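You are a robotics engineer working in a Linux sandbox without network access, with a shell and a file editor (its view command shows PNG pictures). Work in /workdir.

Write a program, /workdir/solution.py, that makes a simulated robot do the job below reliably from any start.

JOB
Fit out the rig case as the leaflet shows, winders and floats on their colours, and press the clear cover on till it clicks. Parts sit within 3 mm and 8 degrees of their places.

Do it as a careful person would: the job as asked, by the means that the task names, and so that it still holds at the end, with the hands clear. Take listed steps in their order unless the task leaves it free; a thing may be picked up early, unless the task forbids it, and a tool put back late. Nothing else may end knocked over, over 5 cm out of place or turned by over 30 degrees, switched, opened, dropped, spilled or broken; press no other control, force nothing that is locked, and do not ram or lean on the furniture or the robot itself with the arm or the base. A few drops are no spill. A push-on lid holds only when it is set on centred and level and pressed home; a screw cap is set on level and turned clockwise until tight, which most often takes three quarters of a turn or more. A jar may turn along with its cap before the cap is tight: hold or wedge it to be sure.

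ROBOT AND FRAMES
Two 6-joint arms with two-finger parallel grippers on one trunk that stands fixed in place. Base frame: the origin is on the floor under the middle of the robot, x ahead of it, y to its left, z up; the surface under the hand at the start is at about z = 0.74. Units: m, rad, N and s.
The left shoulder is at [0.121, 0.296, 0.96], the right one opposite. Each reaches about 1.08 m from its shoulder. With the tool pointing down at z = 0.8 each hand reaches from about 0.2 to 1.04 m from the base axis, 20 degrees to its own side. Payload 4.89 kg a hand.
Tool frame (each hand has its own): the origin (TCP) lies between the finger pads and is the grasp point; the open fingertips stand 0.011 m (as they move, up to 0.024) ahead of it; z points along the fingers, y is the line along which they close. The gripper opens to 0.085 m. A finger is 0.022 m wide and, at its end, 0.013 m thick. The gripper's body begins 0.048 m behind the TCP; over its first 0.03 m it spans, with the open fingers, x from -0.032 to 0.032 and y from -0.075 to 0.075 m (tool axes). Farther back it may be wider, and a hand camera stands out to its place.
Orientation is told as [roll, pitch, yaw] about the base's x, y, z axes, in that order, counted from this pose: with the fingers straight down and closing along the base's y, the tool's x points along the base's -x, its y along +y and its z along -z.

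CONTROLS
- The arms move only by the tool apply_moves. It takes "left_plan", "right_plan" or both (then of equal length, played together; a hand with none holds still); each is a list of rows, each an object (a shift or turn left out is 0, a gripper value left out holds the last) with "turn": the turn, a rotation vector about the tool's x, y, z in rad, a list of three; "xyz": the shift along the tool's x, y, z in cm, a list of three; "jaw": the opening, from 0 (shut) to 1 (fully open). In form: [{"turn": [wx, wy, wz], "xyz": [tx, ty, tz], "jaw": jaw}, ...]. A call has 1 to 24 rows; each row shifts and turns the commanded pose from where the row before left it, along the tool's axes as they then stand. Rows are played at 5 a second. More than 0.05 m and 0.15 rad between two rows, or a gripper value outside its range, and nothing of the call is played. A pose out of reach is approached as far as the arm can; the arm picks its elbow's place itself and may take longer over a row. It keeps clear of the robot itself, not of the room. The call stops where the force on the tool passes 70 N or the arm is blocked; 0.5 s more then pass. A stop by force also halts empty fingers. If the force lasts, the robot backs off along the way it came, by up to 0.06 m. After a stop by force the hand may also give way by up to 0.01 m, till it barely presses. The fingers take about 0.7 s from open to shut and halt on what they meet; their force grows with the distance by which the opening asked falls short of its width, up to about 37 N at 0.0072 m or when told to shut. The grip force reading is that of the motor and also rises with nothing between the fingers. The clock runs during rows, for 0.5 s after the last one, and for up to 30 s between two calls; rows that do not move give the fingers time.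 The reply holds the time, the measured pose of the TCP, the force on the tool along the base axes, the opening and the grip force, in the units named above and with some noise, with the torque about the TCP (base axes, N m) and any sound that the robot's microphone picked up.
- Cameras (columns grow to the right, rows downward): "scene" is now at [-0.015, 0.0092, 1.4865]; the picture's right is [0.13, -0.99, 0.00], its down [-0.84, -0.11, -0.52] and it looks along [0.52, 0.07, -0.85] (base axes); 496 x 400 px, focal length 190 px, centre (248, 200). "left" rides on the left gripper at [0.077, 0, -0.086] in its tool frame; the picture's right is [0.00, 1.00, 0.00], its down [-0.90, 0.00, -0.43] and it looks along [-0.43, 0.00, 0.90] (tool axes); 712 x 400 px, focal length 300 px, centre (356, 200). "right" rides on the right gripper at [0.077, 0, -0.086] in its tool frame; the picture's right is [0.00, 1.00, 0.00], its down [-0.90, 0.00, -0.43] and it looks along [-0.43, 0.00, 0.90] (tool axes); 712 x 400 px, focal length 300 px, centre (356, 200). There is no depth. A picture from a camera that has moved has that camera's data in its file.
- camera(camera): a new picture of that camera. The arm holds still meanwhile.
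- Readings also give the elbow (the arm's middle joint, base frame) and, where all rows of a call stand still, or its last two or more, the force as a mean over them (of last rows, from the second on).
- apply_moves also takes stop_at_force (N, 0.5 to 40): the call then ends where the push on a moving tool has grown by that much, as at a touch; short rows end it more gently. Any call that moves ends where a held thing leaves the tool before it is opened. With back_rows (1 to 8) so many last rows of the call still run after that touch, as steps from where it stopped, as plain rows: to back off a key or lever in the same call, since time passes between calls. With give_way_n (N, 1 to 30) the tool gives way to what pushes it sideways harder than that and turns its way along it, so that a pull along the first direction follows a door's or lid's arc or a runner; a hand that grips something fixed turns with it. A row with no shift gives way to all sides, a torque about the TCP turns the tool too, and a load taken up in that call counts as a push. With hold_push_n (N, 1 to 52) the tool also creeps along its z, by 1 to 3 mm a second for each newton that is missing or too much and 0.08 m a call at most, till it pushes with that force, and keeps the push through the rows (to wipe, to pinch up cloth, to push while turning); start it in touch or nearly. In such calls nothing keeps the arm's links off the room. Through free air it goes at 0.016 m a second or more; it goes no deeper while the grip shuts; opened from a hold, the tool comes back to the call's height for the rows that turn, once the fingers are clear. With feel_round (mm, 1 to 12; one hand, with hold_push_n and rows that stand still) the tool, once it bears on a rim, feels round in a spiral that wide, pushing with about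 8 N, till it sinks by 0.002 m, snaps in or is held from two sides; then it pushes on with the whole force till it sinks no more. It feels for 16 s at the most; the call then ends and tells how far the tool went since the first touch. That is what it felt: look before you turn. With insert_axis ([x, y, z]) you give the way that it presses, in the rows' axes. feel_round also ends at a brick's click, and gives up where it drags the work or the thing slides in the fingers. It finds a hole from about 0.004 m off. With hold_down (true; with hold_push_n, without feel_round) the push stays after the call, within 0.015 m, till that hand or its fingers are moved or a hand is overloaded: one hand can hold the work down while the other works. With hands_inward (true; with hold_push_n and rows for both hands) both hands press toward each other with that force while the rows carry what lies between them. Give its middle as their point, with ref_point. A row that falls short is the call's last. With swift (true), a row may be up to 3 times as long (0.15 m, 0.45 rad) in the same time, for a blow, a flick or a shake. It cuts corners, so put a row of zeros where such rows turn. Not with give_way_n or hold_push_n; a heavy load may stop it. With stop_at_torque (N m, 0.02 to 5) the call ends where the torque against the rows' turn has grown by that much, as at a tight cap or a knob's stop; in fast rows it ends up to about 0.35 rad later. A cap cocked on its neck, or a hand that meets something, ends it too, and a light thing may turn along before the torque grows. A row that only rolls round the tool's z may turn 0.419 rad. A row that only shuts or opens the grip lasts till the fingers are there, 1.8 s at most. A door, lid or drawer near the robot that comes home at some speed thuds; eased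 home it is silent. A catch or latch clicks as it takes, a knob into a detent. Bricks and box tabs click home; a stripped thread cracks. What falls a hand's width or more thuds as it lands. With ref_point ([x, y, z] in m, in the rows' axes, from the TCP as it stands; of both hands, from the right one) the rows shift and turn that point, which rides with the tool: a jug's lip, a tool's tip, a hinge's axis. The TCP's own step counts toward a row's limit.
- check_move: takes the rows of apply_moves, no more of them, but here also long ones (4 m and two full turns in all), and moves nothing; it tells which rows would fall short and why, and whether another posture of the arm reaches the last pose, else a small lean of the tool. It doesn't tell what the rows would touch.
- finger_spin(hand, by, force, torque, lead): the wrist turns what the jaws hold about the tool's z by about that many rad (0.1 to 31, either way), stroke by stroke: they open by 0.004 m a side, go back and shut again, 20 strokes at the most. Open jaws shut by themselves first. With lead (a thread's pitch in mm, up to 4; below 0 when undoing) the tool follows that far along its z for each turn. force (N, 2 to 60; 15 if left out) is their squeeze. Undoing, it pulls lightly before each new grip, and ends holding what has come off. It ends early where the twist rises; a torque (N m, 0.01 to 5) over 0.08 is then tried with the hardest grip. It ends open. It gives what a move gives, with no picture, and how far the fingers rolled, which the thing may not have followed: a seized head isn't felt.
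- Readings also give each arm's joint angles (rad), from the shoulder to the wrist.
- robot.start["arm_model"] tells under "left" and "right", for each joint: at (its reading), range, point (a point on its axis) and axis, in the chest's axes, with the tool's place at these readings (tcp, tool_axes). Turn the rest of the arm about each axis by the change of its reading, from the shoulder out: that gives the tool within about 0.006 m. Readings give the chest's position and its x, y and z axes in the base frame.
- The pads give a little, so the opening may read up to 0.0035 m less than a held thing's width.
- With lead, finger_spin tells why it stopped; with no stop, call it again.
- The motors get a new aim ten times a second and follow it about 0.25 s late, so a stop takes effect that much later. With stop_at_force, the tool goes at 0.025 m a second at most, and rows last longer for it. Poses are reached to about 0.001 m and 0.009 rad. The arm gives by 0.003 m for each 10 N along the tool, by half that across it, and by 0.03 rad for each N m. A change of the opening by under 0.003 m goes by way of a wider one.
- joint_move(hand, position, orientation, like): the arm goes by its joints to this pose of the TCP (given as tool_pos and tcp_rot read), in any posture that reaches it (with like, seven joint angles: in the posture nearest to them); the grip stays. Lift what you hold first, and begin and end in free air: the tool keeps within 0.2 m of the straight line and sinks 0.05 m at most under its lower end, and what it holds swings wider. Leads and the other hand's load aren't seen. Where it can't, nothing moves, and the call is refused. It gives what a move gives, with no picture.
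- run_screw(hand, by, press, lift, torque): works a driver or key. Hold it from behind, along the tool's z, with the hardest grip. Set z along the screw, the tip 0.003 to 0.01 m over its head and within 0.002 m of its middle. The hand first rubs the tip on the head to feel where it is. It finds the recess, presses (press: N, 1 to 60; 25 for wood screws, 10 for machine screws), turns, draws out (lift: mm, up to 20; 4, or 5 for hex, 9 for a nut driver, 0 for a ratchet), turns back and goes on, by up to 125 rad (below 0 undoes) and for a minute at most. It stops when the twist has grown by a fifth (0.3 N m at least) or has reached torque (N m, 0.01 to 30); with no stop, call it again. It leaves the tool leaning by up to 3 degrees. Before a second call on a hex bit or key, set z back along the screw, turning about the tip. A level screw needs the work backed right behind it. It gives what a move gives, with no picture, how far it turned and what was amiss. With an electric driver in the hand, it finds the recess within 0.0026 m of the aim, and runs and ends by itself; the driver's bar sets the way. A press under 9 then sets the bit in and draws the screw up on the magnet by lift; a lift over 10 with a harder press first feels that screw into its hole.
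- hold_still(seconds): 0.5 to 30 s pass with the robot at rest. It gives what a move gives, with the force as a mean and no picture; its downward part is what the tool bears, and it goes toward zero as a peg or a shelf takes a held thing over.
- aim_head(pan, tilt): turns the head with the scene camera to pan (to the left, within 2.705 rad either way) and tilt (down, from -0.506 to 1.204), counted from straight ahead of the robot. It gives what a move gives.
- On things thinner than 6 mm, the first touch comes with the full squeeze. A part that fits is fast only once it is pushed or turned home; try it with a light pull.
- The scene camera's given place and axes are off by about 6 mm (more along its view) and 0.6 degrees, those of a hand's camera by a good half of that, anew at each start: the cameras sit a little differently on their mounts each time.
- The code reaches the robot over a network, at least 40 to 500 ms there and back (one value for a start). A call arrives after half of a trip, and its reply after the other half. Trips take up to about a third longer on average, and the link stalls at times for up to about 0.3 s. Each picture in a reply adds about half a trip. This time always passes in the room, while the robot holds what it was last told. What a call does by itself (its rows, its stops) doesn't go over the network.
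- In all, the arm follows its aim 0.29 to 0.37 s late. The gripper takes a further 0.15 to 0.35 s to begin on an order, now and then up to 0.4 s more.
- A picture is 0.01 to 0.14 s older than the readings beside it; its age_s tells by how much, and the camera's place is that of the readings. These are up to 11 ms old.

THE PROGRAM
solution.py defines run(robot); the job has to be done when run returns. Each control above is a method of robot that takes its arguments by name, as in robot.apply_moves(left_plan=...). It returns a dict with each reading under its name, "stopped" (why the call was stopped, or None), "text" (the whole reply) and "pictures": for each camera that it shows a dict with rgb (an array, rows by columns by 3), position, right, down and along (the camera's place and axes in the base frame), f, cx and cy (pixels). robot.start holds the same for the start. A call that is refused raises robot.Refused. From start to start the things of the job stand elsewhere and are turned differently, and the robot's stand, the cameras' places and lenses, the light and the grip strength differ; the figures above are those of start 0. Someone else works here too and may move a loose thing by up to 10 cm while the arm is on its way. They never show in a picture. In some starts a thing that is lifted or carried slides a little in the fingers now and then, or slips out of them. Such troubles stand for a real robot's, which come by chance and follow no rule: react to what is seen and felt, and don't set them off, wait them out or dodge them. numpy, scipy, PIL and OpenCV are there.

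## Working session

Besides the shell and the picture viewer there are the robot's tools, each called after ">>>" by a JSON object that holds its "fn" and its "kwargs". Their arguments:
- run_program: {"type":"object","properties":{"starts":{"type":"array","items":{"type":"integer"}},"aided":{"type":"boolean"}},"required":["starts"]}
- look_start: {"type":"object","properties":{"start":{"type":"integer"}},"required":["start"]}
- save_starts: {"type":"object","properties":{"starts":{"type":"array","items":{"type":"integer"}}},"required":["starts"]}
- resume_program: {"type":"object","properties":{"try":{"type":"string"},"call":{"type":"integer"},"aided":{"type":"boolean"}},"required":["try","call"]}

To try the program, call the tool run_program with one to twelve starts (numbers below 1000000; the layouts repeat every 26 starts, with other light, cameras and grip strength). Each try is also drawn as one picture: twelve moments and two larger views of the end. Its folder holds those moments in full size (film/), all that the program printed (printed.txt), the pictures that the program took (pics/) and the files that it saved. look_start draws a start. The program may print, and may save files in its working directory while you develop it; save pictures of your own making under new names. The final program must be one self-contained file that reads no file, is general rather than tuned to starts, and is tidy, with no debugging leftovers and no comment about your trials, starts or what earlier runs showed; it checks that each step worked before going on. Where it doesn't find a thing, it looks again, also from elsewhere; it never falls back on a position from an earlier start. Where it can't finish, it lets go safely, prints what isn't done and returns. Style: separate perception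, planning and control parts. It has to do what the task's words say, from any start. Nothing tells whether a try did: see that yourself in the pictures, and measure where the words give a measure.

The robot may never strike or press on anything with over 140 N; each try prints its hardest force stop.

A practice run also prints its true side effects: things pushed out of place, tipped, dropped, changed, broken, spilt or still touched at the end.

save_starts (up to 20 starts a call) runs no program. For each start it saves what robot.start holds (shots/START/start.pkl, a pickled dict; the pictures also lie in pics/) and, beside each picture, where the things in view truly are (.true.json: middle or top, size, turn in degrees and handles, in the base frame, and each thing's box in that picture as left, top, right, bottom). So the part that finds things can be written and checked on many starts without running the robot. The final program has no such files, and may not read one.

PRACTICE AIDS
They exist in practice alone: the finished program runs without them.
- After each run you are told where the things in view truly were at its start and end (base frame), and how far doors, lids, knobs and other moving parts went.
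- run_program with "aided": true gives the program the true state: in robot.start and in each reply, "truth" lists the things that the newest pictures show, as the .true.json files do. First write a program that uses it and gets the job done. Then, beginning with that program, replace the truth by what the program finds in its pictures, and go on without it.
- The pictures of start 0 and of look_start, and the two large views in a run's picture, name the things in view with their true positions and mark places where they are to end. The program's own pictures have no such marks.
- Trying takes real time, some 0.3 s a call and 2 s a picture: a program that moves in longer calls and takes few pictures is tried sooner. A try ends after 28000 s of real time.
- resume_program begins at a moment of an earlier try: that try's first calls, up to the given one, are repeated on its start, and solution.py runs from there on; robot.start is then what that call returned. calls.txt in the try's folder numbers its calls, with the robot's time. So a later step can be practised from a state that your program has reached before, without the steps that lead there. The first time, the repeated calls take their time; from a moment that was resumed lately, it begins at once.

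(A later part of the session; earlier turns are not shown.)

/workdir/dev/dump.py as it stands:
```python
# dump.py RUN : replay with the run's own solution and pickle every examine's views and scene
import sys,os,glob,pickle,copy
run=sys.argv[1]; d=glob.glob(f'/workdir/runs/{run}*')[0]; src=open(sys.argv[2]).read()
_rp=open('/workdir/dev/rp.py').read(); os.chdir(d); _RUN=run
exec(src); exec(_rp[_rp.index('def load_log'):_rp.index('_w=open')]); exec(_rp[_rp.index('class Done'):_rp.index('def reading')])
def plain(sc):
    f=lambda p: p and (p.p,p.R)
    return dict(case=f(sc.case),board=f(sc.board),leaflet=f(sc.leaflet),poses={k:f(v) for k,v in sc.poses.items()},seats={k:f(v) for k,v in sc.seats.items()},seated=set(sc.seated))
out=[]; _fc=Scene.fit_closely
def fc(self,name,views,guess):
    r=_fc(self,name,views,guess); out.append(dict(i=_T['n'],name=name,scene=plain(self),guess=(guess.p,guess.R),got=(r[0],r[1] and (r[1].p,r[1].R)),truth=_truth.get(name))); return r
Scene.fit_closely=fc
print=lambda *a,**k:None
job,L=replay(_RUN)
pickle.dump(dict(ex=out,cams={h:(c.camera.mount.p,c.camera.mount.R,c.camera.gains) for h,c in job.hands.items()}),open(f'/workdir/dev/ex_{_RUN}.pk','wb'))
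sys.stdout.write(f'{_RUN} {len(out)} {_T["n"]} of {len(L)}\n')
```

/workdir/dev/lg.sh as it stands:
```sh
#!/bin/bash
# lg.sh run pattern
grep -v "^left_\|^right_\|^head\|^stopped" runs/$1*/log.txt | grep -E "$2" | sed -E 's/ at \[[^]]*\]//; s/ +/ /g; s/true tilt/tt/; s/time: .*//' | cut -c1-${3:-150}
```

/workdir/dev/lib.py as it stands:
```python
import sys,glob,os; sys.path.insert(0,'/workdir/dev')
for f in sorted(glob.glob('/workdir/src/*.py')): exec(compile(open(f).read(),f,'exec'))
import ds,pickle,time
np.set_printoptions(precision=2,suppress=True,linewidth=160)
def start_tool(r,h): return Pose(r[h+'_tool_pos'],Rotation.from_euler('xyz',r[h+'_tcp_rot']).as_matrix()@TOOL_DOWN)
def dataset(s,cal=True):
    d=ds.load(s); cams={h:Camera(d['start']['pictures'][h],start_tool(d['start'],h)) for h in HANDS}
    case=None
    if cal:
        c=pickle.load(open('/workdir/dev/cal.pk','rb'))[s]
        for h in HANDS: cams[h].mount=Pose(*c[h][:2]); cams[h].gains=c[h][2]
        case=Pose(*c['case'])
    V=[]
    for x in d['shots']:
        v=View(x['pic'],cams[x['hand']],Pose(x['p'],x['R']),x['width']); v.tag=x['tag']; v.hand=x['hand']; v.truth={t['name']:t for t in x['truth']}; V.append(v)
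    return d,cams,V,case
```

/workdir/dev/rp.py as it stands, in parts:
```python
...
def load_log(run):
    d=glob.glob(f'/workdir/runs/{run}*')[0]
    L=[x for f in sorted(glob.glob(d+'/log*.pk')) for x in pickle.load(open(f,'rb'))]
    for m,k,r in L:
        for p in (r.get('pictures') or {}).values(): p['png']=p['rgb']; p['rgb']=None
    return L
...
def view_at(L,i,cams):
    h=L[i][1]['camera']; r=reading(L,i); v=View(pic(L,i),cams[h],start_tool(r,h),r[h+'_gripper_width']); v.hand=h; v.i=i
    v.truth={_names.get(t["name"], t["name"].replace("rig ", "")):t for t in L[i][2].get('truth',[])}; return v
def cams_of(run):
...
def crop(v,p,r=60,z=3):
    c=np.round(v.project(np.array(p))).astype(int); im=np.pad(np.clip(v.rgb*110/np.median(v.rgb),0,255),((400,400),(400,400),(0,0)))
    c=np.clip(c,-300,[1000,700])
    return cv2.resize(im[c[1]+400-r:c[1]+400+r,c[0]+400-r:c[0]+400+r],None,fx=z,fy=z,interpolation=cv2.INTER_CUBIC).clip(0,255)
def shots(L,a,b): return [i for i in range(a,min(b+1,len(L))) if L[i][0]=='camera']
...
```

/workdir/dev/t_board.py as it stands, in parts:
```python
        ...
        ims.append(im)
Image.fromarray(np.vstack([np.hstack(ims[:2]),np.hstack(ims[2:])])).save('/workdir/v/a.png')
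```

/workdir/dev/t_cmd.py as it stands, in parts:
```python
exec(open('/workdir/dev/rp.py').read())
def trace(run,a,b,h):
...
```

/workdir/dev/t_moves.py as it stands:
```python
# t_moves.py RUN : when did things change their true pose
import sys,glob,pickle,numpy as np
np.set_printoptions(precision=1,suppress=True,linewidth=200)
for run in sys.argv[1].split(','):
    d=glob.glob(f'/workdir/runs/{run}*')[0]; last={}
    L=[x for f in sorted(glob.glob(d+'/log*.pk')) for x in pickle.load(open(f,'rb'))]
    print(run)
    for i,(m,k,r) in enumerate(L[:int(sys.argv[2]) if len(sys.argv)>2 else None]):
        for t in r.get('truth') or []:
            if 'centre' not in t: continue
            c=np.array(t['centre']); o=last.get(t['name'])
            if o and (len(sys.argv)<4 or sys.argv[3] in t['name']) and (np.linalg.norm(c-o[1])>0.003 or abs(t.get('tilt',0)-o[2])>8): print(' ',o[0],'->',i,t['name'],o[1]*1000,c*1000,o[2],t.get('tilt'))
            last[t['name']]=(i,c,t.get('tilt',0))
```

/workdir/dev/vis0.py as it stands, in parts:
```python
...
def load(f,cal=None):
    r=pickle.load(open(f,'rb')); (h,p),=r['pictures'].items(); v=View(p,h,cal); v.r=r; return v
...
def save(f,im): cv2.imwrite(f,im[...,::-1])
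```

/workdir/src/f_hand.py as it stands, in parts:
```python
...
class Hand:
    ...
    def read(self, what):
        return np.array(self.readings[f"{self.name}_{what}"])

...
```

>>> {"fn": "run_program", "kwargs": {"starts": [157,158,160,164,171,173,175,177,178,179,180,181], "aided": true}}

```text
start 157: the program ran to its end; ended at 1133 s after 699 calls; force stops 0; side effects: none; picture: runs/023_start157/film.png
truly, at the start (base frame, m): rig case middle [0.363, -0.13, 0.752], turned -87.0 degrees; long divider middle [0.44, 0.245, 0.77], turned -90.0 degrees; short divider middle [0.315, 0.315, 0.77], turned -90.0 degrees; red rig winder middle [0.309, 0.027, 0.748], turned -5.0 degrees; orange rig winder middle [0.558, 0.316, 0.775], turned 36.0 degrees; yellow rig winder middle [0.336, 0.406, 0.775], turned -176.0 degrees; green rig winder middle [0.499, 0.056, 0.767], turned 76.0 degrees; blue rig winder middle [0.244, 0.151, 0.766], turned 172.0 degrees; spare hook tub middle [0.678, 0.348, 0.757], turned -160.0 degrees; medium sinker middle [0.594, 0.414, 0.76], turned 131.0 degrees; large sinker middle [0.302, 0.115, 0.771], turned -57.0 degrees; orange float middle [0.489, 0.156, 0.776], turned 7.0 degrees; white float middle [0.594, 0.144, 0.767], turned 122.0 degrees; clear cover middle [0.535, -0.09, 0.782], turned -90.0 degrees; case leaflet middle [0.739, 0.027, 0.873], turned -89.0 degrees; red beaded hook middle [0.509, -0.412, 0.756], turned -76.0 degrees
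truly, at the end (base frame, m): rig case middle [0.363, -0.131, 0.752], turned -88.0 degrees; long divider middle [0.362, -0.131, 0.766], turned -88.0 degrees; short divider middle [0.328, -0.151, 0.766], turned -177.0 degrees; red rig winder middle [0.395, -0.033, 0.771], turned 93.0 degrees; orange rig winder middle [0.396, -0.066, 0.771], turned -88.0 degrees; yellow rig winder middle [0.398, -0.1, 0.771], turned 92.0 degrees; green rig winder middle [0.399, -0.135, 0.771], turned 93.0 degrees; blue rig winder middle [0.401, -0.169, 0.771], turned -88.0 degrees; spare hook tub middle [0.402, -0.216, 0.762], turned 133.0 degrees; small sinker middle [0.32, -0.039, 0.763], turned -93.0 degrees; medium sinker middle [0.323, -0.077, 0.765], turned 36.0 degrees; large sinker middle [0.324, -0.118, 0.767], turned -73.0 degrees; orange float middle [0.327, -0.182, 0.772], turned -62.0 degrees; white float middle [0.328, -0.224, 0.772], turned 166.0 degrees; clear cover middle [0.363, -0.131, 0.794], turned -87.0 degrees
orange winder: the fingers touched something on the way down
white float: the fingers touched something on the way down
white float: the fingers touched something on the way down
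The rig case is fitted out and closed.

start 158: the program ran to its end; ended at 870 s after 512 calls; force stops 0; side effects: none; picture: runs/023_start158/film.png
truly, at the start (base frame, m): rig case middle [0.272, -0.248, 0.752], turned -89.0 degrees; long divider middle [0.39, 0.095, 0.77], turned -90.0 degrees; short divider middle [0.265, 0.165, 0.77], turned -90.0 degrees; red rig winder middle [0.208, 0.173, 0.766], turned -108.0 degrees; orange rig winder middle [0.576, -0.021, 0.766], turned -53.0 degrees; yellow rig winder middle [0.526, -0.037, 0.766], turned 178.0 degrees; green rig winder middle [0.204, -0.029, 0.766], turned -1.0 degrees; blue rig winder middle [0.552, 0.051, 0.766], turned 25.0 degrees; spare hook tub middle [0.211, 0.091, 0.761], turned -176.0 degrees; medium sinker middle [0.251, -0.021, 0.769], turned -30.0 degrees; large sinker middle [0.595, 0.188, 0.762], turned -93.0 degrees; orange float middle [0.36, 0.202, 0.776], turned 94.0 degrees; white float middle [0.272, 0.043, 0.776], turned -48.0 degrees; clear cover middle [0.485, -0.253, 0.782], turned -102.0 degrees; case leaflet middle [0.732, -0.074, 0.873], turned -95.0 degrees; case parts board middle [0.37, 0.095, 0.753], turned -90.0 degrees
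truly, at the end (base frame, m): rig case middle [0.273, -0.246, 0.752], turned -89.0 degrees; long divider middle [0.273, -0.246, 0.766], turned -89.0 degrees; short divider middle [0.239, -0.265, 0.766], turned 1.0 degrees; red rig winder middle [0.308, -0.148, 0.771], turned -89.0 degrees; orange rig winder middle [0.307, -0.183, 0.771], turned -89.0 degrees; yellow rig winder middle [0.309, -0.216, 0.771], turned -89.0 degrees; green rig winder middle [0.309, -0.251, 0.771], turned 91.0 degrees; blue rig winder middle [0.31, -0.284, 0.771], turned 91.0 degrees; spare hook tub middle [0.31, -0.332, 0.762], turned 170.0 degrees; small sinker middle [0.233, -0.154, 0.763], turned 99.0 degrees; medium sinker middle [0.234, -0.19, 0.765], turned -33.0 degrees; large sinker middle [0.234, -0.231, 0.767], turned -151.0 degrees; orange float middle [0.236, -0.296, 0.772], turned 46.0 degrees; white float middle [0.236, -0.338, 0.772], turned -139.0 degrees; clear cover middle [0.273, -0.246, 0.794], turned -89.0 degrees
The rig case is fitted out and closed.

start 160: the program ran to its end; ended at 881 s after 549 calls; force stops 0; side effects: none; picture: runs/023_start160/film.png
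truly, at the start (base frame, m): rig case middle [0.434, -0.268, 0.752], turned -89.0 degrees; long divider middle [0.54, 0.095, 0.77], turned -90.0 degrees; short divider middle [0.415, 0.165, 0.77], turned -90.0 degrees; red rig winder middle [0.749, -0.074, 0.766], turned 166.0 degrees; orange rig winder middle [0.729, 0.017, 0.766], turned 45.0 degrees; yellow rig winder middle [0.449, 0.261, 0.775], turned 155.0 degrees; green rig winder middle [0.708, -0.079, 0.748], turned 77.0 degrees; blue rig winder middle [0.571, -0.071, 0.775], turned 49.0 degrees; spare hook tub middle [0.478, -0.067, 0.766], turned 78.0 degrees; small sinker middle [0.588, 0.283, 0.747], turned -178.0 degrees; medium sinker middle [0.623, 0.244, 0.769], turned 38.0 degrees; large sinker middle [0.419, 0.093, 0.771], turned -119.0 degrees; orange float middle [0.385, 0.197, 0.776], turned 80.0 degrees; white float middle [0.694, 0.118, 0.767], turned 30.0 degrees; clear cover middle [0.647, -0.246, 0.782], turned 88.0 degrees; case parts board middle [0.52, 0.095, 0.753], turned -90.0 degrees
truly, at the end (base frame, m): rig case middle [0.433, -0.27, 0.752], turned -89.0 degrees; long divider middle [0.433, -0.27, 0.766], turned -89.0 degrees; short divider middle [0.398, -0.289, 0.766], turned -179.0 degrees; red rig winder middle [0.467, -0.173, 0.771], turned 91.0 degrees; orange rig winder middle [0.468, -0.207, 0.771], turned 91.0 degrees; yellow rig winder middle [0.469, -0.241, 0.771], turned 91.0 degrees; green rig winder middle [0.469, -0.274, 0.771], turned -89.0 degrees; blue rig winder middle [0.47, -0.309, 0.771], turned 91.0 degrees; spare hook tub middle [0.47, -0.356, 0.762], turned 54.0 degrees; small sinker middle [0.393, -0.178, 0.763], turned -10.0 degrees; medium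 sinker middle [0.393, -0.215, 0.765], turned -68.0 degrees; large sinker middle [0.395, -0.256, 0.767], turned -146.0 degrees; orange float middle [0.397, -0.321, 0.772], turned 7.0 degrees; white float middle [0.398, -0.363, 0.772], turned 0.0 degrees; clear cover middle [0.433, -0.27, 0.794], turned 91.0 degrees
The rig case is fitted out and closed.

start 164: the program ran to its end; ended at 801 s after 509 calls; force stops 0; side effects: none; picture: runs/023_start164/film.png
truly, at the start (base frame, m): rig case middle [0.453, -0.217, 0.752], turned 90.0 degrees; long divider middle [0.54, 0.195, 0.77], turned -90.0 degrees; short divider middle [0.415, 0.265, 0.77], turned -90.0 degrees; red rig winder middle [0.373, 0.388, 0.766], turned 118.0 degrees; orange rig winder middle [0.498, 0.174, 0.775], turned 84.0 degrees; yellow rig winder middle [0.728, -0.002, 0.766], turned -31.0 degrees; green rig winder middle [0.449, 0.318, 0.775], turned -26.0 degrees; blue rig winder middle [0.763, 0.295, 0.766], turned 34.0 degrees; spare hook tub middle [0.362, 0.129, 0.762], turned -56.0 degrees; small sinker middle [0.521, 0.399, 0.758], turned -124.0 degrees; medium sinker middle [0.389, 0.253, 0.769], turned 15.0 degrees; large sinker middle [0.352, 0.082, 0.751], turned -102.0 degrees; orange float middle [0.492, -0.017, 0.767], turned 113.0 degrees; white float middle [0.601, 0.352, 0.776], turned -177.0 degrees; clear cover middle [0.644, -0.192, 0.782], turned -96.0 degrees; case parts board middle [0.52, 0.195, 0.753], turned -90.0 degrees
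truly, at the end (base frame, m): rig case middle [0.453, -0.217, 0.752], turned 90.0 degrees; long divider middle [0.453, -0.217, 0.766], turned -90.0 degrees; short divider middle [0.489, -0.199, 0.766], turned -180.0 degrees; red rig winder middle [0.417, -0.314, 0.771], turned 90.0 degrees; orange rig winder middle [0.417, -0.28, 0.771], turned 90.0 degrees; yellow rig winder middle [0.417, -0.246, 0.771], turned -90.0 degrees; green rig winder middle [0.417, -0.213, 0.771], turned -90.0 degrees; blue rig winder middle [0.417, -0.179, 0.771], turned 90.0 degrees; spare hook tub middle [0.417, -0.13, 0.762], turned -58.0 degrees; small sinker middle [0.491, -0.31, 0.763], turned 170.0 degrees; medium sinker middle [0.491, -0.274, 0.765], turned -27.0 degrees; large sinker middle [0.492, -0.232, 0.767], turned -12.0 degrees; orange float middle [0.491, -0.167, 0.772], turned 67.0 degrees; white float middle [0.491, -0.125, 0.772], turned 138.0 degrees; clear cover middle [0.453, -0.217, 0.794], turned -90.0 degrees
The rig case is fitted out and closed.

start 171: the program ran to its end; ended at 1072 s after 681 calls; force stops 0; side effects: none; picture: runs/023_start171/film.png
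truly, at the start (base frame, m): rig case middle [0.282, -0.23, 0.752], turned 78.0 degrees; long divider middle [0.39, 0.195, 0.77], turned -90.0 degrees; short divider middle [0.265, 0.265, 0.77], turned -90.0 degrees; red rig winder middle [0.561, 0.008, 0.766], turned 124.0 degrees; orange rig winder middle [0.556, 0.09, 0.766], turned 113.0 degrees; yellow rig winder middle [0.516, 0.328, 0.755], turned -180.0 degrees; green rig winder middle [0.4, 0.35, 0.775], turned -110.0 degrees; blue rig winder middle [0.343, 0.298, 0.775], turned -97.0 degrees; spare hook tub middle [0.278, 0.171, 0.766], turned 23.0 degrees; medium sinker middle [0.206, 0.067, 0.749], turned 86.0 degrees; large sinker middle [0.251, 0.397, 0.751], turned 176.0 degrees; orange float middle [0.35, 0.227, 0.776], turned -76.0 degrees; white float middle [0.416, 0.049, 0.776], turned -43.0 degrees; clear cover middle [0.507, -0.16, 0.782], turned -92.0 degrees; case leaflet middle [0.719, -0.055, 0.873], turned -84.0 degrees; case parts board middle [0.37, 0.195, 0.753], turned -90.0 degrees
truly, at the end (base frame, m): rig case middle [0.283, -0.229, 0.752], turned 77.0 degrees; long divider middle [0.283, -0.229, 0.766], turned -103.0 degrees; short divider middle [0.322, -0.22, 0.766], turned 168.0 degrees; red rig winder middle [0.228, -0.316, 0.771], turned 77.0 degrees; orange rig winder middle [0.235, -0.283, 0.771], turned 77.0 degrees; yellow rig winder middle [0.241, -0.249, 0.771], turned 77.0 degrees; green rig winder middle [0.25, -0.216, 0.771], turned -102.0 degrees; blue rig winder middle [0.258, -0.183, 0.771], turned -103.0 degrees; spare hook tub middle [0.269, -0.136, 0.762], turned 32.0 degrees; medium sinker middle [0.308, -0.292, 0.765], turned 103.0 degrees; large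 sinker middle [0.317, -0.252, 0.767], turned 106.0 degrees; orange float middle [0.331, -0.189, 0.772], turned -60.0 degrees; white float middle [0.34, -0.148, 0.772], turned -51.0 degrees; clear cover middle [0.283, -0.229, 0.794], turned -103.0 degrees
The rig case is fitted out and closed.

start 173: the program ran to its end; ended at 1129 s after 742 calls; force stops 0; side effects: none; picture: runs/023_start173/film.png
truly, at the start (base frame, m): rig case middle [0.654, -0.256, 0.752], turned -42.0 degrees; long divider middle [0.491, 0.06, 0.77], turned -45.0 degrees; short divider middle [0.354, 0.021, 0.77], turned -45.0 degrees; red rig winder middle [0.336, 0.179, 0.766], turned -78.0 degrees; orange rig winder middle [0.429, -0.124, 0.766], turned 28.0 degrees; yellow rig winder middle [0.433, 0.187, 0.775], turned 149.0 degrees; green rig winder middle [0.476, 0.238, 0.775], turned 50.0 degrees; blue rig winder middle [0.475, 0.024, 0.775], turned 49.0 degrees; spare hook tub middle [0.659, 0.122, 0.757], turned -32.0 degrees; medium sinker middle [0.543, -0.163, 0.749], turned -136.0 degrees; large sinker middle [0.402, -0.074, 0.771], turned 152.0 degrees; orange float middle [0.63, -0.046, 0.767], turned -45.0 degrees; white float middle [0.506, -0.16, 0.761], turned 133.0 degrees; clear cover middle [0.8, -0.11, 0.782], turned -45.0 degrees; case parts board middle [0.477, 0.046, 0.753], turned -45.0 degrees; case leaflet middle [0.838, 0.169, 0.873], turned -49.0 degrees
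truly, at the end (base frame, m): rig case middle [0.653, -0.258, 0.752], turned -41.0 degrees; long divider middle [0.653, -0.257, 0.766], turned -41.0 degrees; short divider middle [0.644, -0.296, 0.766], turned -131.0 degrees; red rig winder middle [0.604, -0.168, 0.771], turned -41.0 degrees; orange rig winder middle [0.63, -0.188, 0.771], turned -41.0 degrees; yellow rig winder middle [0.656, -0.211, 0.771], turned 139.0 degrees; green rig winder middle [0.681, -0.234, 0.771], turned -41.0 degrees; blue rig winder middle [0.707, -0.256, 0.771], turned -41.0 degrees; spare hook tub middle [0.744, -0.287, 0.762], turned -19.0 degrees; medium sinker middle [0.586, -0.249, 0.765], turned 170.0 degrees; large sinker middle [0.617, -0.277, 0.767], turned 121.0 degrees; orange float middle [0.666, -0.319, 0.772], turned -101.0 degrees; white float middle [0.698, -0.346, 0.772], turned -149.0 degrees; clear cover middle [0.653, -0.258, 0.794], turned -41.0 degrees
long divider: it slipped out of the fingers
blue winder: it slipped out of the fingers
medium sinker: it slipped out of the fingers
The rig case is fitted out and closed.

start 175: the program ran to its end; ended at 1009 s after 598 calls; force stops 0; side effects: none; picture: runs/023_start175/film.png
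truly, at the start (base frame, m): rig case middle [0.395, -0.286, 0.752], turned -89.0 degrees; long divider middle [0.49, 0.095, 0.77], turned -90.0 degrees; short divider middle [0.365, 0.165, 0.77], turned -90.0 degrees; red rig winder middle [0.347, 0.245, 0.775], turned 47.0 degrees; orange rig winder middle [0.668, -0.099, 0.766], turned -36.0 degrees; yellow rig winder middle [0.679, 0.178, 0.766], turned -139.0 degrees; green rig winder middle [0.448, 0.193, 0.775], turned 124.0 degrees; blue rig winder middle [0.441, 0.119, 0.775], turned -99.0 degrees; spare hook tub middle [0.311, 0.035, 0.761], turned -136.0 degrees; medium sinker middle [0.639, 0.146, 0.749], turned -91.0 degrees; large sinker middle [0.374, -0.045, 0.771], turned -111.0 degrees; orange float middle [0.522, -0.081, 0.767], turned 60.0 degrees; white float middle [0.462, 0.274, 0.767], turned 27.0 degrees; clear cover middle [0.613, -0.289, 0.782], turned 96.0 degrees; red beaded hook middle [0.559, -0.562, 0.756], turned -76.0 degrees; case parts board middle [0.47, 0.095, 0.753], turned -90.0 degrees
truly, at the end (base frame, m): rig case middle [0.394, -0.284, 0.752], turned -89.0 degrees; long divider middle [0.393, -0.284, 0.766], turned -89.0 degrees; short divider middle [0.358, -0.303, 0.766], turned -179.0 degrees; red rig winder middle [0.427, -0.186, 0.771], turned -89.0 degrees; orange rig winder middle [0.428, -0.22, 0.771], turned -89.0 degrees; yellow rig winder middle [0.428, -0.254, 0.771], turned -89.0 degrees; green rig winder middle [0.429, -0.288, 0.771], turned 91.0 degrees; blue rig winder middle [0.43, -0.322, 0.771], turned -88.0 degrees; spare hook tub middle [0.432, -0.37, 0.762], turned 168.0 degrees; small sinker middle [0.353, -0.192, 0.763], turned 2.0 degrees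; medium sinker middle [0.354, -0.229, 0.765], turned 35.0 degrees; large sinker middle [0.355, -0.27, 0.767], turned -119.0 degrees; orange float middle [0.357, -0.335, 0.772], turned 13.0 degrees; white float middle [0.357, -0.377, 0.772], turned -27.0 degrees; clear cover middle [0.394, -0.284, 0.794], turned 92.0 degrees
blue winder: it slipped out of the fingers
medium sinker: it slipped out of the fingers
The rig case is fitted out and closed.

start 177: the program ran to its end; ended at 972 s after 554 calls; force stops 0; side effects: none; picture: runs/023_start177/film.png
truly, at the start (base frame, m): rig case middle [0.356, -0.195, 0.752], turned -84.0 degrees; long divider middle [0.44, 0.145, 0.77], turned -90.0 degrees; short divider middle [0.315, 0.215, 0.77], turned -90.0 degrees; red rig winder middle [0.504, -0.05, 0.766], turned 145.0 degrees; orange rig winder middle [0.444, 0.343, 0.766], turned -89.0 degrees; yellow rig winder middle [0.648, 0.278, 0.766], turned 96.0 degrees; green rig winder middle [0.403, -0.005, 0.775], turned 139.0 degrees; blue rig winder middle [0.535, 0.121, 0.775], turned 93.0 degrees; spare hook tub middle [0.297, 0.302, 0.766], turned 120.0 degrees; medium sinker middle [0.247, 0.142, 0.76], turned 172.0 degrees; large sinker middle [0.62, 0.019, 0.762], turned 63.0 degrees; orange float middle [0.243, 0.018, 0.767], turned 172.0 degrees; white float middle [0.406, 0.22, 0.776], turned 47.0 degrees; clear cover middle [0.568, -0.2, 0.782], turned -101.0 degrees; case leaflet middle [0.8, -0.119, 0.873], turned -93.0 degrees; case parts board middle [0.42, 0.145, 0.753], turned -90.0 degrees
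truly, at the end (base frame, m): rig case middle [0.356, -0.193, 0.752], turned -85.0 degrees; long divider middle [0.356, -0.193, 0.766], turned -85.0 degrees; short divider middle [0.323, -0.214, 0.766], turned -175.0 degrees; red rig winder middle [0.384, -0.094, 0.771], turned 96.0 degrees; orange rig winder middle [0.386, -0.128, 0.771], turned -85.0 degrees; yellow rig winder middle [0.39, -0.161, 0.771], turned 95.0 degrees; green rig winder middle [0.393, -0.195, 0.771], turned 95.0 degrees; blue rig winder middle [0.395, -0.229, 0.771], turned 95.0 degrees; spare hook tub middle [0.4, -0.277, 0.762], turned 62.0 degrees; small sinker middle [0.31, -0.104, 0.763], turned -113.0 degrees; medium sinker middle [0.313, -0.142, 0.765], turned -158.0 degrees; large sinker middle [0.317, -0.182, 0.767], turned 113.0 degrees; orange float middle [0.323, -0.247, 0.772], turned -150.0 degrees; white float middle [0.326, -0.288, 0.772], turned -36.0 degrees; clear cover middle [0.356, -0.193, 0.794], turned -85.0 degrees
red winder: the grip had the wrong width
large sinker: it slipped out of the fingers
The rig case is fitted out and closed.

start 178: the program ran to its end; ended at 966 s after 668 calls; force stops 0; side effects: none; picture: runs/023_start178/film.png
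truly, at the start (base frame, m): rig case middle [0.296, -0.305, 0.752], turned -85.0 degrees; long divider middle [0.39, 0.045, 0.77], turned -90.0 degrees; short divider middle [0.265, 0.115, 0.77], turned -90.0 degrees; red rig winder middle [0.579, 0.172, 0.766], turned -39.0 degrees; orange rig winder middle [0.418, -0.121, 0.775], turned -3.0 degrees; yellow rig winder middle [0.531, 0.03, 0.766], turned -75.0 degrees; green rig winder middle [0.536, -0.024, 0.766], turned 129.0 degrees; blue rig winder middle [0.562, -0.081, 0.748], turned -157.0 degrees; spare hook tub middle [0.183, 0.082, 0.757], turned -46.0 degrees; medium sinker middle [0.422, 0.105, 0.769], turned -31.0 degrees; large sinker middle [0.309, 0.081, 0.771], turned 71.0 degrees; orange float middle [0.393, 0.211, 0.776], turned 65.0 degrees; white float middle [0.353, 0.125, 0.776], turned -45.0 degrees; clear cover middle [0.485, -0.29, 0.782], turned -90.0 degrees; case leaflet middle [0.689, -0.121, 0.873], turned -86.0 degrees; case parts board middle [0.37, 0.045, 0.753], turned -90.0 degrees
truly, at the end (base frame, m): rig case middle [0.295, -0.303, 0.752], turned -85.0 degrees; long divider middle [0.295, -0.302, 0.766], turned -85.0 degrees; short divider middle [0.262, -0.324, 0.766], turned -175.0 degrees; red rig winder middle [0.323, -0.204, 0.771], turned -85.0 degrees; orange rig winder middle [0.326, -0.237, 0.771], turned 95.0 degrees; yellow rig winder middle [0.328, -0.271, 0.771], turned -85.0 degrees; green rig winder middle [0.332, -0.305, 0.771], turned 95.0 degrees; blue rig winder middle [0.334, -0.339, 0.771], turned -85.0 degrees; spare hook tub middle [0.183, 0.082, 0.757], turned -46.0 degrees; small sinker middle [0.249, -0.214, 0.763], turned -179.0 degrees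; medium sinker middle [0.253, -0.251, 0.765], turned -51.0 degrees; large sinker middle [0.257, -0.292, 0.767], turned 35.0 degrees; orange float middle [0.262, -0.356, 0.772], turned -1.0 degrees; white float middle [0.266, -0.398, 0.772], turned -91.0 degrees; clear cover middle [0.485, -0.29, 0.782], turned -90.0 degrees
tub: it can't be found
tub: it can't be found
tub: it can't be found
Not in place: tub, cover

start 179: the program ran to its end; ended at 915 s after 634 calls; force stops 0; side effects: case green on the floor; picture: runs/023_start179/film.png
truly, at the start (base frame, m): rig case middle [0.435, -0.229, 0.752], turned 77.0 degrees; long divider middle [0.53, 0.151, 0.77], turned -92.0 degrees; short divider middle [0.408, 0.226, 0.77], turned -92.0 degrees; red rig winder middle [0.783, 0.066, 0.766], turned 82.0 degrees; orange rig winder middle [0.634, -0.007, 0.775], turned -73.0 degrees; yellow rig winder middle [0.452, 0.302, 0.775], turned 4.0 degrees; green rig winder middle [0.374, 0.219, 0.775], turned -22.0 degrees; blue rig winder middle [0.395, 0.306, 0.775], turned -112.0 degrees; spare hook tub middle [0.376, 0.008, 0.766], turned -2.0 degrees; medium sinker middle [0.538, -0.012, 0.769], turned 170.0 degrees; large sinker middle [0.638, 0.043, 0.771], turned 1.0 degrees; orange float middle [0.725, -0.084, 0.767], turned -128.0 degrees; white float middle [0.701, 0.151, 0.767], turned 0.0 degrees; clear cover middle [0.673, -0.252, 0.782], turned -93.0 degrees; case parts board middle [0.51, 0.151, 0.753], turned -92.0 degrees; red beaded hook middle [0.609, -0.512, 0.756], turned -76.0 degrees
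truly, at the end (base frame, m): rig case middle [0.434, -0.227, 0.752], turned 76.0 degrees; long divider middle [0.434, -0.227, 0.766], turned -104.0 degrees; short divider middle [0.473, -0.218, 0.766], turned 166.0 degrees; red rig winder middle [0.376, -0.313, 0.771], turned 76.0 degrees; orange rig winder middle [0.384, -0.279, 0.771], turned -104.0 degrees; yellow rig winder middle [0.392, -0.246, 0.771], turned -104.0 degrees; green rig winder middle [0.248, 0.297, 0.008], turned 168.0 degrees; blue rig winder middle [0.408, -0.18, 0.771], turned -105.0 degrees; spare hook tub middle [0.419, -0.134, 0.762], turned -20.0 degrees; small sinker middle [0.449, -0.326, 0.763], turned -28.0 degrees; medium sinker middle [0.458, -0.291, 0.765], turned 178.0 degrees; large sinker middle [0.468, -0.251, 0.767], turned 51.0 degrees; orange float middle [0.483, -0.187, 0.772], turned -98.0 degrees; white float middle [0.494, -0.147, 0.772], turned -12.0 degrees; clear cover middle [0.673, -0.252, 0.782], turned -93.0 degrees
green winder: it can't be found
green winder: it can't be found
green winder: it can't be found
Not in place: green winder, cover

start 180: the program ran to its end; ended at 861 s after 560 calls; force stops 0; side effects: none; picture: runs/023_start180/film.png
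truly, at the start (base frame, m): rig case middle [0.345, -0.297, 0.752], turned 80.0 degrees; long divider middle [0.44, 0.095, 0.77], turned -90.0 degrees; short divider middle [0.315, 0.165, 0.77], turned -90.0 degrees; red rig winder middle [0.394, 0.207, 0.775], turned 116.0 degrees; orange rig winder middle [0.496, -0.12, 0.748], turned 32.0 degrees; yellow rig winder middle [0.496, 0.258, 0.775], turned -35.0 degrees; green rig winder middle [0.302, 0.243, 0.775], turned -166.0 degrees; blue rig winder middle [0.47, 0.148, 0.775], turned -3.0 degrees; spare hook tub middle [0.282, -0.033, 0.766], turned 30.0 degrees; small sinker middle [0.637, 0.162, 0.758], turned 13.0 degrees; large sinker middle [0.59, 0.135, 0.751], turned 91.0 degrees; orange float middle [0.621, -0.021, 0.767], turned 144.0 degrees; white float middle [0.248, 0.082, 0.767], turned -151.0 degrees; clear cover middle [0.547, -0.285, 0.782], turned -97.0 degrees; case leaflet middle [0.773, -0.106, 0.873], turned -94.0 degrees; red beaded hook middle [0.509, -0.562, 0.756], turned -76.0 degrees
truly, at the end (base frame, m): rig case middle [0.345, -0.295, 0.752], turned 80.0 degrees; long divider middle [0.345, -0.295, 0.766], turned -100.0 degrees; short divider middle [0.384, -0.283, 0.766], turned -10.0 degrees; red rig winder middle [0.294, -0.384, 0.771], turned 80.0 degrees; orange rig winder middle [0.298, -0.35, 0.771], turned -100.0 degrees; yellow rig winder middle [0.305, -0.317, 0.771], turned -100.0 degrees; green rig winder middle [0.311, -0.283, 0.771], turned -100.0 degrees; blue rig winder middle [0.317, -0.25, 0.771], turned -100.0 degrees; spare hook tub middle [0.324, -0.202, 0.762], turned 34.0 degrees; small sinker middle [0.367, -0.393, 0.763], turned -36.0 degrees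; medium sinker middle [0.373, -0.356, 0.765], turned 46.0 degrees; large sinker middle [0.676, 0.068, 0.751], turned -167.0 degrees; orange float middle [0.391, -0.253, 0.772], turned 105.0 degrees; white float middle [0.399, -0.211, 0.772], turned -168.0 degrees; clear cover middle [0.547, -0.285, 0.782], turned -97.0 degrees
large sinker: the grip had the wrong width
large sinker: the fingers can't get at it
large sinker: the fingers can't get at it
large sinker: the fingers can't get at it
large sinker: the fingers can't get at it
Not in place: large sinker, cover

start 181: the program ran to its end; ended at 877 s after 550 calls; force stops 0; side effects: none; picture: runs/023_start181/film.png
truly, at the start (base frame, m): rig case middle [0.418, -0.214, 0.752], turned 94.0 degrees; long divider middle [0.54, 0.195, 0.77], turned -90.0 degrees; short divider middle [0.415, 0.265, 0.77], turned -90.0 degrees; red rig winder middle [0.453, 0.101, 0.775], turned 0.0 degrees; orange rig winder middle [0.453, 0.348, 0.775], turned -102.0 degrees; yellow rig winder middle [0.713, 0.129, 0.766], turned 101.0 degrees; green rig winder middle [0.776, 0.283, 0.766], turned -124.0 degrees; blue rig winder middle [0.722, 0.036, 0.766], turned -34.0 degrees; spare hook tub middle [0.35, 0.07, 0.757], turned -91.0 degrees; small sinker middle [0.701, 0.17, 0.758], turned -121.0 degrees; medium sinker middle [0.739, 0.229, 0.76], turned -9.0 degrees; large sinker middle [0.442, 0.172, 0.771], turned 103.0 degrees; orange float middle [0.47, -0.044, 0.767], turned 110.0 degrees; white float middle [0.7, 0.32, 0.767], turned 164.0 degrees; clear cover middle [0.647, -0.155, 0.782], turned -93.0 degrees; case parts board middle [0.52, 0.195, 0.753], turned -90.0 degrees
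truly, at the end (base frame, m): rig case middle [0.417, -0.215, 0.752], turned 94.0 degrees; long divider middle [0.417, -0.215, 0.766], turned -86.0 degrees; short divider middle [0.451, -0.195, 0.766], turned -176.0 degrees; red rig winder middle [0.389, -0.314, 0.771], turned -86.0 degrees; orange rig winder middle [0.385, -0.281, 0.771], turned -86.0 degrees; yellow rig winder middle [0.383, -0.247, 0.771], turned 94.0 degrees; green rig winder middle [0.381, -0.213, 0.771], turned -86.0 degrees; blue rig winder middle [0.378, -0.179, 0.771], turned -86.0 degrees; spare hook tub middle [0.375, -0.131, 0.762], turned -52.0 degrees; medium sinker middle [0.459, -0.268, 0.765], turned -74.0 degrees; large sinker middle [0.456, -0.228, 0.767], turned 68.0 degrees; orange float middle [0.452, -0.163, 0.772], turned 58.0 degrees; white float middle [0.449, -0.12, 0.772], turned 126.0 degrees; clear cover middle [0.417, -0.215, 0.794], turned -86.0 degrees
yellow winder: it slipped out of the fingers
The rig case is fitted out and closed.
```

```bash
cd /workdir && (python3 dev/dump.py 023_start178 dev/sol_023.py > /tmp/d1.txt 2>&1; python3 dev/dump.py 023_start157 dev/sol_023.py >> /tmp/d1.txt 2>&1) & cd /workdir; (python3 dev/dump.py 023_start180 dev/sol_023.py > /tmp/d2.txt 2>&1 &) ; dev/lg.sh 023_start178 "tub" 150 | head -20; echo; python3 dev/t_moves.py 023_start179 260 green; dev/lg.sh 023_start179 "green" 150 | head -8; echo; dev/lg.sh 023_start180 "large|width|felt|plan" 150 | tail -32;  python3 dev/t_moves.py 023_start180 600 large
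```

```text
 [78] survey tub 0.00 tilt 1.3 yaw 22.9 | err [-0.6 0. 1.4] tt 0 yaw -46.0
 [305] examine tub 0.52 tilt 0.0 yaw -1.9 | err [ 0.3 0.1 -0. ] tt 0 yaw -46.0
 [314] sighted tub 0.73 tilt 0.0 yaw 7.2 | err [-0.4 0.4 -0. ] tt 0 yaw -46.0
 [320] examine tub 0.52 tilt 4.7 yaw 1.7 | err [-0.3 0. -0.5] tt 0 yaw -46.0
 [338] sighted tub 0.67 tilt 1.1 yaw 18.5 | err [-0.7 0.5 2.8] tt 0 yaw -46.0
 [344] examine tub 0.49 tilt 0.0 yaw 4.0 | err [0.1 0.1 0. ] tt 0 yaw -46.0
 [379] sighted tub 0.24 tilt 95.1 yaw 106.1 | err [ 156.1 -470.3 4.6] tt 0 yaw -46.0
 [379] sighted tub 0.18 tilt 90.0 yaw 100.1 | err [ 159.9 -465.6 9. ] tt 0 yaw -46.0
tub: it can't be found
 [548] sighted tub 0.68 tilt 0.7 yaw 18.6 | err [-0.3 -0. 1.3] tt 0 yaw -46.0
 [554] examine tub 0.51 tilt 3.4 yaw 21.6 | err [-0.4 0. 0.3] tt 0 yaw -46.0
 [589] sighted tub 0.17 tilt 90.0 yaw 150.5 | err [ 157.7 -466.3 9. ] tt 0 yaw -46.0
tub: it can't be found
 [617] sighted tub 0.69 tilt 2.7 yaw 11.2 | err [-0.2 0.4 0.9] tt 0 yaw -46.0
 [623] examine tub 0.54 tilt 0.0 yaw 2.1 | err [-0.1 0.1 -0. ] tt 0 yaw -46.0
 [656] sighted tub 0.18 tilt 90.0 yaw 158.1 | err [ 157.5 -466.5 9. ] tt 0 yaw -46.0
tub: it can't be found
Not in place: tub, cover

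023_start179
  121 -> 122 green rig winder [375. 219. 775.] [248. 297.   8.] 0 90
 [78] survey green winder 0.00 tilt 88.0 yaw 77.2 | err [ 0.2 -0.3 1.5] tt 0 yaw -22.0
 [228] examine green winder 0.14 tilt 86.1 yaw -30.7 | err [ 124.8 -119.9 777.5] tt 90 yaw 168.0
 [290] sighted green winder 0.24 tilt 86.5 yaw 150.4 | err [ 157.8 -515.2 766.1] tt 90 yaw 168.0
 [290] sighted green winder 0.14 tilt 70.4 yaw 152.0 | err [ 201.7 -509.6 784.7] tt 90 yaw 168.0
 [290] sighted green winder 0.11 tilt 79.0 yaw -20.9 | err [ 187.6 -458.1 792.4] tt 90 yaw 168.0
green winder: it can't be found
 [557] sighted green winder 0.21 tilt 91.5 yaw -19.9 | err [ 159.3 -511.9 763.9] tt 90 yaw 168.0
 [557] sighted green winder 0.13 tilt 75.3 yaw -155.6 | err [ 207.2 -505.4 789.3] tt 90 yaw 168.0

 plan left 8.4 0 refused 0
 width 0.0159 0.016 20.6
 plan left 7.7 0 refused 0
 width 0.0159 0.016 21.1
 plan left 5.7 0.0 refused 0
 width 0.0417 0.042 20.6
 [368] rival large sinker 0.16 tilt 90.0 yaw 27.7 | err [41.8 22.7 0. ] tt 90 yaw 91.0
 plan left 5.2 0.4 refused 0
 width 0.0143 0.014 20.9
 [398] rival large sinker 0.38 tilt 90.0 yaw -138.5 | err [-209.9 -49.6 9. ] tt 90 yaw 91.0
 plan left 4.4 0.0 refused 0
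 width 0.0175 0.018000000000000002 20.5
 [432] examine large sinker 0.60 tilt 90.0 yaw 1.4 | err [ 0. -0.1 -0. ] tt 90 yaw 91.0
 plan left 6.8 3.0 refused 0
 [438] confirm large sinker 0.46 tilt 90.0 yaw -2.6 | err [ 0.3 -0.2 -0. ] tt 90 yaw 91.0
 width 0.0002 0.022 16.5
large sinker: the grip had the wrong width
 [449] examine large sinker 0.13 tilt 90.0 yaw -59.4 | err [-105.3 83.1 0. ] tt 90 yaw -167.0
 [458] sighted large sinker 0.56 tilt 90.0 yaw -84.2 | err [ 1.2 0.4 -0. ] tt 90 yaw -167.0
 [464] examine large sinker 0.57 tilt 90.0 yaw -79.8 | err [0.9 0.2 0. ] tt 90 yaw -167.0
large sinker: the fingers can't get at it
 [470] examine large sinker 0.57 tilt 90.0 yaw 14.5 | err [0.7 0.1 0. ] tt 90 yaw -167.0
large sinker: the fingers can't get at it
 plan left 4.1 0.0 refused 0
 width 0.0248 0.025 20.8
 plan left 3.6 0.0 refused 0
 width 0.0247 0.025 21.1
 [540] examine large sinker 0.57 tilt 90.0 yaw -53.8 | err [0.8 0.5 0. ] tt 90 yaw -167.0
large sinker: the fingers can't get at it
 [552] examine large sinker 0.56 tilt 90.0 yaw -79.5 | err [0.5 0.6 0. ] tt 90 yaw -167.0
large sinker: the fingers can't get at it
Not in place: large sinker, cover
023_start180
  438 -> 439 large sinker [590. 135. 751.] [676.  68. 751.] 90 90
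```

```bash
cd /workdir && sed -n 76,124p runs/023_start179/calls.txt | tr '\n' ';' | cut -c1-1500; echo; python3 dev/t_moves.py 023_start179 130;  dev/lg.sh 023_start179 "divider|board" 150 | head; cat > dev/t_pics.py <<'EOF'
# t_pics.py RUN i,j,k x y z [r zoom]: crops round a point
exec(open('/workdir/dev/rp.py').read())
run=sys.argv[1]; L=load_log(run); cams=cams_of(run); p=np.array([float(a) for a in sys.argv[3:6]])
r=int(sys.argv[6]) if len(sys.argv)>6 else 70; z=int(sys.argv[7]) if len(sys.argv)>7 else 2
ims=[]
for i in map(int,sys.argv[2].split(',')):
    i=shots(L,0,i)[-1]; im=np.ascontiguousarray(crop(view_at(L,i,cams),p,r,z)).astype(np.uint8); cv2.putText(im,str(i),(2,14),0,0.5,(255,255,0)); ims.append(im)
from PIL import Image
Image.fromarray(np.hstack(ims)).save('/workdir/v/a.png')
EOF
python3 dev/t_pics.py 023_start180 429,432,438,446,449 0.59 0.135 0.751 70 2
```

```text
76 105.7 s check_move;77 110.0 s apply_moves;78 110.1 s camera;79 110.6 s check_move;80 115.0 s apply_moves;81 115.1 s camera;82 115.2 s check_move;83 119.5 s apply_moves;84 119.6 s camera;85 121.6 s apply_moves;86 121.7 s check_move;87 121.8 s check_move;88 121.8 s check_move;89 124.4 s apply_moves;90 124.5 s camera;91 127.1 s apply_moves;92 130.2 s apply_moves;93 132.0 s apply_moves;94 134.2 s apply_moves;95 134.2 s check_move;96 138.2 s apply_moves;97 138.3 s camera;98 142.5 s apply_moves;99 142.6 s camera;100 143.8 s apply_moves;101 145.0 s apply_moves;102 146.1 s apply_moves;103 150.8 s apply_moves;104 152.3 s apply_moves;105 154.2 s apply_moves;106 154.3 s camera;107 154.5 s check_move;108 157.9 s apply_moves;109 157.9 s camera;110 158.1 s check_move;111 162.4 s apply_moves;112 162.5 s camera;113 165.1 s apply_moves;114 165.1 s check_move;115 165.2 s check_move;116 165.3 s check_move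;117 167.8 s apply_moves;118 167.9 s camera;119 170.5 s apply_moves;120 173.7 s apply_moves;121 175.3 s apply_moves;122 177.4 s apply_moves;123 177.5 s check_move;124 181.8 s apply_moves;

023_start179
  93 -> 94 long divider [530. 151. 770.] [531. 152. 853.] 0 0
  95 -> 96 long divider [531. 152. 853.] [ 436. -230.  853.] 0 0
  97 -> 98 long divider [ 436. -230.  853.] [ 434. -229.  788.] 0 0
  102 -> 103 long divider [ 434. -230.  788.] [ 435. -230.  766.] 0 0
  121 -> 122 short divider [409. 226. 770.] [409. 225. 853.] 1 0
  121 -> 122 green rig winder [375. 219. 775.] [248. 297.   8.] 0 90
  123 -> 124 short divider [409. 225. 853.] [ 472. -219.  853.] 0 0
  125 -> 126 short divider [ 472. -219.  853.] [ 476. -220.  853.] 0 0
  126 -> 127 short divider [ 476. -220.  853.] [ 476. -221.  790.] 0 0
  128 -> 129 short divider [ 476. -221.  790.] [ 473. -221.  790.] 0 1
 [78] survey long divider 0.00 tilt 0.0 yaw -92.2 | err [ 0.1 -0.7 0.7] tt 0 yaw -92.0
 [78] survey short divider 0.00 tilt 0.0 yaw -92.3 | err [ 0.1 -0.3 1.3] tt 0 yaw -92.0
 [84] examine long divider 0.84 tilt 0.0 yaw -92.3 | err [0.5 0. 0.5] tt 0 yaw -92.0
 [90] confirm long divider 0.99 tilt 0.0 yaw -92.3 | err [ 0.6 -0. 7.7] tt 0 yaw -92.0
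 [93] gripped long divider 0.00 tilt 0.0 yaw 87.7 | err [0. 0. 0.5] tt 0 yaw -92.0
 [96] held long divider 0.00 tilt 0.3 yaw 76.9 | err [0.4 0. 0.9] tt 0 yaw -103.0
 [98] held long divider 0.00 tilt 0.3 yaw 77.0 | err [0.5 0.5 0.9] tt 0 yaw -103.0
 [106] seated? long divider 0.84 tilt 0.0 yaw 76.7 | err [-0.6 -0. 0. ] tt 0 yaw -103.0
 [112] examine short divider 0.53 tilt 0.0 yaw -92.5 | err [ 0.3 -0.3 0. ] tt 0 yaw -92.0
 [118] confirm short divider 0.86 tilt 0.0 yaw -92.4 | err [ 0.5 -1.8 7.9] tt 0 yaw -92.0
```

View /workdir/v/a.png

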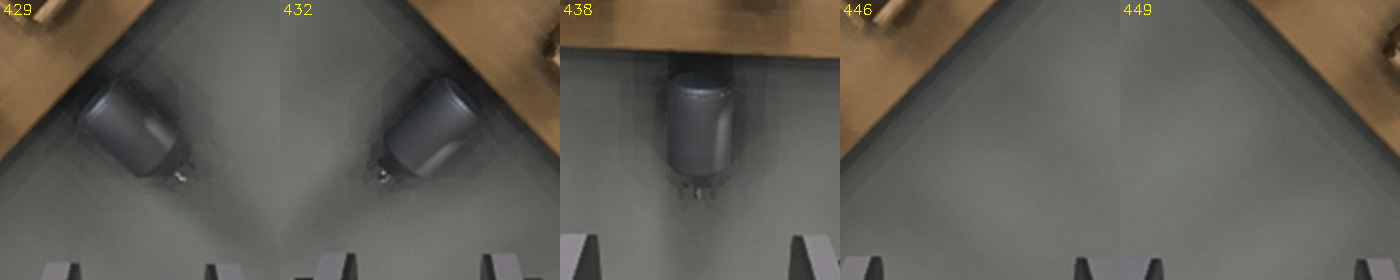

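```bash
cd /workdir && python3 - <<'EOF'
import glob,pickle,numpy as np
np.set_printoptions(precision=1,suppress=True,linewidth=200)
for run,names,rng in (('023_start179',('green rig winder','case parts board','short divider'),list(range(89,96))+list(range(117,124))),('022_start141',('blue rig winder','case parts board','long divider'),range(79,85))):
    L=[x for f in sorted(glob.glob(f'runs/{run}/log*.pk')) for x in pickle.load(open(f,'rb'))]
    for i in rng:
        m,k,r=L[i]; T={t['name']:t for t in r.get('truth') or []}
        print(i,m[:5],*[f"{np.array(T[n]['centre'])*1000} t{T[n]['tilt']} y{T[n]['yaw']}" if n in T else '-' for n in names], r.get('left_force'), r.get('right_force'), r.get('left_tool_pos'),r.get('left_tcp_rot'))
EOF
python3 dev/t_pics.py 023_start179 109,112,118 0.39 0.22 0.77 110 2
```

```text
89 apply [374. 219. 775.] t0 y-22.0 [510. 151. 753.] t0 y-92.0 [408. 226. 770.] t0 y-92.0 [-0.3, -0.3, -0.2] [-0.4, 0.5, 0.1] [0.4012, 0.3807, 1.3995] [-0.004, 0.0, -0.002]
90 camer [374. 219. 775.] t0 y-22.0 [510. 151. 753.] t0 y-92.0 [408. 226. 770.] t0 y-92.0 None None None None
91 apply [374. 219. 775.] t0 y-22.0 [510. 151. 753.] t0 y-92.0 [408. 226. 770.] t0 y-92.0 [-0.6, 0.1, 0.1] [0.1, -0.3, -0.3] [0.4012, 0.3807, 1.3995] [-0.004, 0.0, -0.002]
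92 apply [374. 219. 775.] t0 y-22.0 [510. 151. 753.] t0 y-92.0 [408. 226. 770.] t0 y-92.0 [0.3, 0.4, -1.1] [0.2, 0.7, -0.7] [0.4012, 0.3807, 1.3995] [-0.004, 0.0, -0.002]
93 apply [374. 219. 775.] t0 y-22.0 [510. 151. 753.] t0 y-92.0 [408. 226. 770.] t0 y-92.0 [0.4, 0.5, -0.8] [0.9, 0.1, 0.1] [0.4012, 0.3807, 1.3995] [-0.004, 0.0, -0.002]
94 apply [374. 219. 775.] t0 y-22.0 [510. 151. 753.] t0 y-92.0 [408. 226. 770.] t0 y-92.0 [-0.4, 0.2, 0.3] [-0.8, 0.3, -0.3] [0.4012, 0.3807, 1.3995] [-0.004, 0.0, -0.002]
95 check [374. 219. 775.] t0 y-22.0 [510. 151. 753.] t0 y-92.0 [408. 226. 770.] t0 y-92.0 None None None None
117 apply [374. 219. 775.] t0 y-22.0 [510. 151. 753.] t0 y-92.0 [408. 226. 770.] t0 y-92.0 [-0.3, -0.2, 0.4] [0.7, 0.4, 0.0] [0.4012, 0.3807, 1.3995] [-0.004, 0.0, -0.002]
118 camer [374. 219. 775.] t0 y-22.0 [510. 151. 753.] t0 y-92.0 [408. 226. 770.] t0 y-92.0 None None None None
119 apply [374. 219. 775.] t0 y-22.0 [510. 151. 753.] t0 y-92.0 [408. 226. 770.] t0 y-92.0 [0.5, 0.8, 0.4] [0.0, 0.3, -0.2] [0.4012, 0.3807, 1.3995] [-0.004, 0.0, -0.002]
120 apply [374. 219. 775.] t0 y-22.0 [510. 151. 753.] t0 y-92.0 [408. 226. 770.] t0 y-92.0 [0.8, -0.4, 0.8] [-0.1, -0.2, 0.2] [0.4012, 0.3807, 1.3995] [-0.004, 0.0, -0.002]
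121 apply [375. 219. 775.] t0 y-22.0 [511. 151. 753.] t0 y-92.0 [409. 226. 770.] t1 y-92.0 [0.2, -0.3, 0.3] [-1.3, -0.1, 0.2] [0.4012, 0.3807, 1.3995] [-0.004, 0.0, -0.002]
122 apply [248. 297.   8.] t90 y168.0 [511. 151. 753.] t0 y-92.0 [409. 225. 853.] t0 y-92.0 [-0.1, 0.9, 0.1] [1.0, -0.1, 0.1] [0.4012, 0.3807, 1.3995] [-0.004, 0.0, -0.002]
123 check [248. 297.   8.] t90 y168.0 [511. 151. 753.] t0 y-92.0 [409. 225. 853.] t0 y-92.0 None None None None
79 apply [558.  72. 775.] t0 y-10.0 [420.  45. 753.] t0 y-90.0 [440.  45. 770.] t0 y-90.0 [1.0, -0.3, 0.9] [0.6, 0.3, -0.6] [0.4403, 0.0444, 0.8571] [-0.002, 0.0, -1.569]
80 camer [558.  72. 775.] t0 y-10.0 [420.  45. 753.] t0 y-90.0 [440.  45. 770.] t0 y-90.0 None None None None
81 apply [558.  72. 775.] t0 y-10.0 [420.  45. 753.] t0 y-90.0 [440.  45. 770.] t0 y-90.0 [0.2, -0.3, 0.2] [0.3, -0.7, 0.4] [0.44, 0.0453, 0.8218] [-0.002, 0.0, -1.567]
82 apply [558.  72. 775.] t0 y-10.0 [420.  45. 753.] t0 y-90.0 [440.  45. 770.] t0 y-90.0 [-0.3, -0.7, -0.5] [0.2, -0.4, 0.5] [0.4413, 0.0451, 0.7983] [-0.002, 0.0, -1.567]
83 apply [595.  70. 757.] t67 y-4.0 [420.  45. 753.] t0 y-90.0 [441.  45. 770.] t0 y-90.0 [0.0, -0.3, -0.3] [-0.2, 0.1, -0.1] [0.4409, 0.0451, 0.7981] [-0.001, 0.0, -1.569]
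84 apply [595.  70. 757.] t67 y-4.0 [420.  45. 753.] t0 y-90.0 [441.  45. 854.] t0 y-90.0 [-0.6, -0.6, -1.5] [-0.3, 0.0, 0.0] [0.4405, 0.0447, 0.8815] [0.0, 0.0, -1.567]
```

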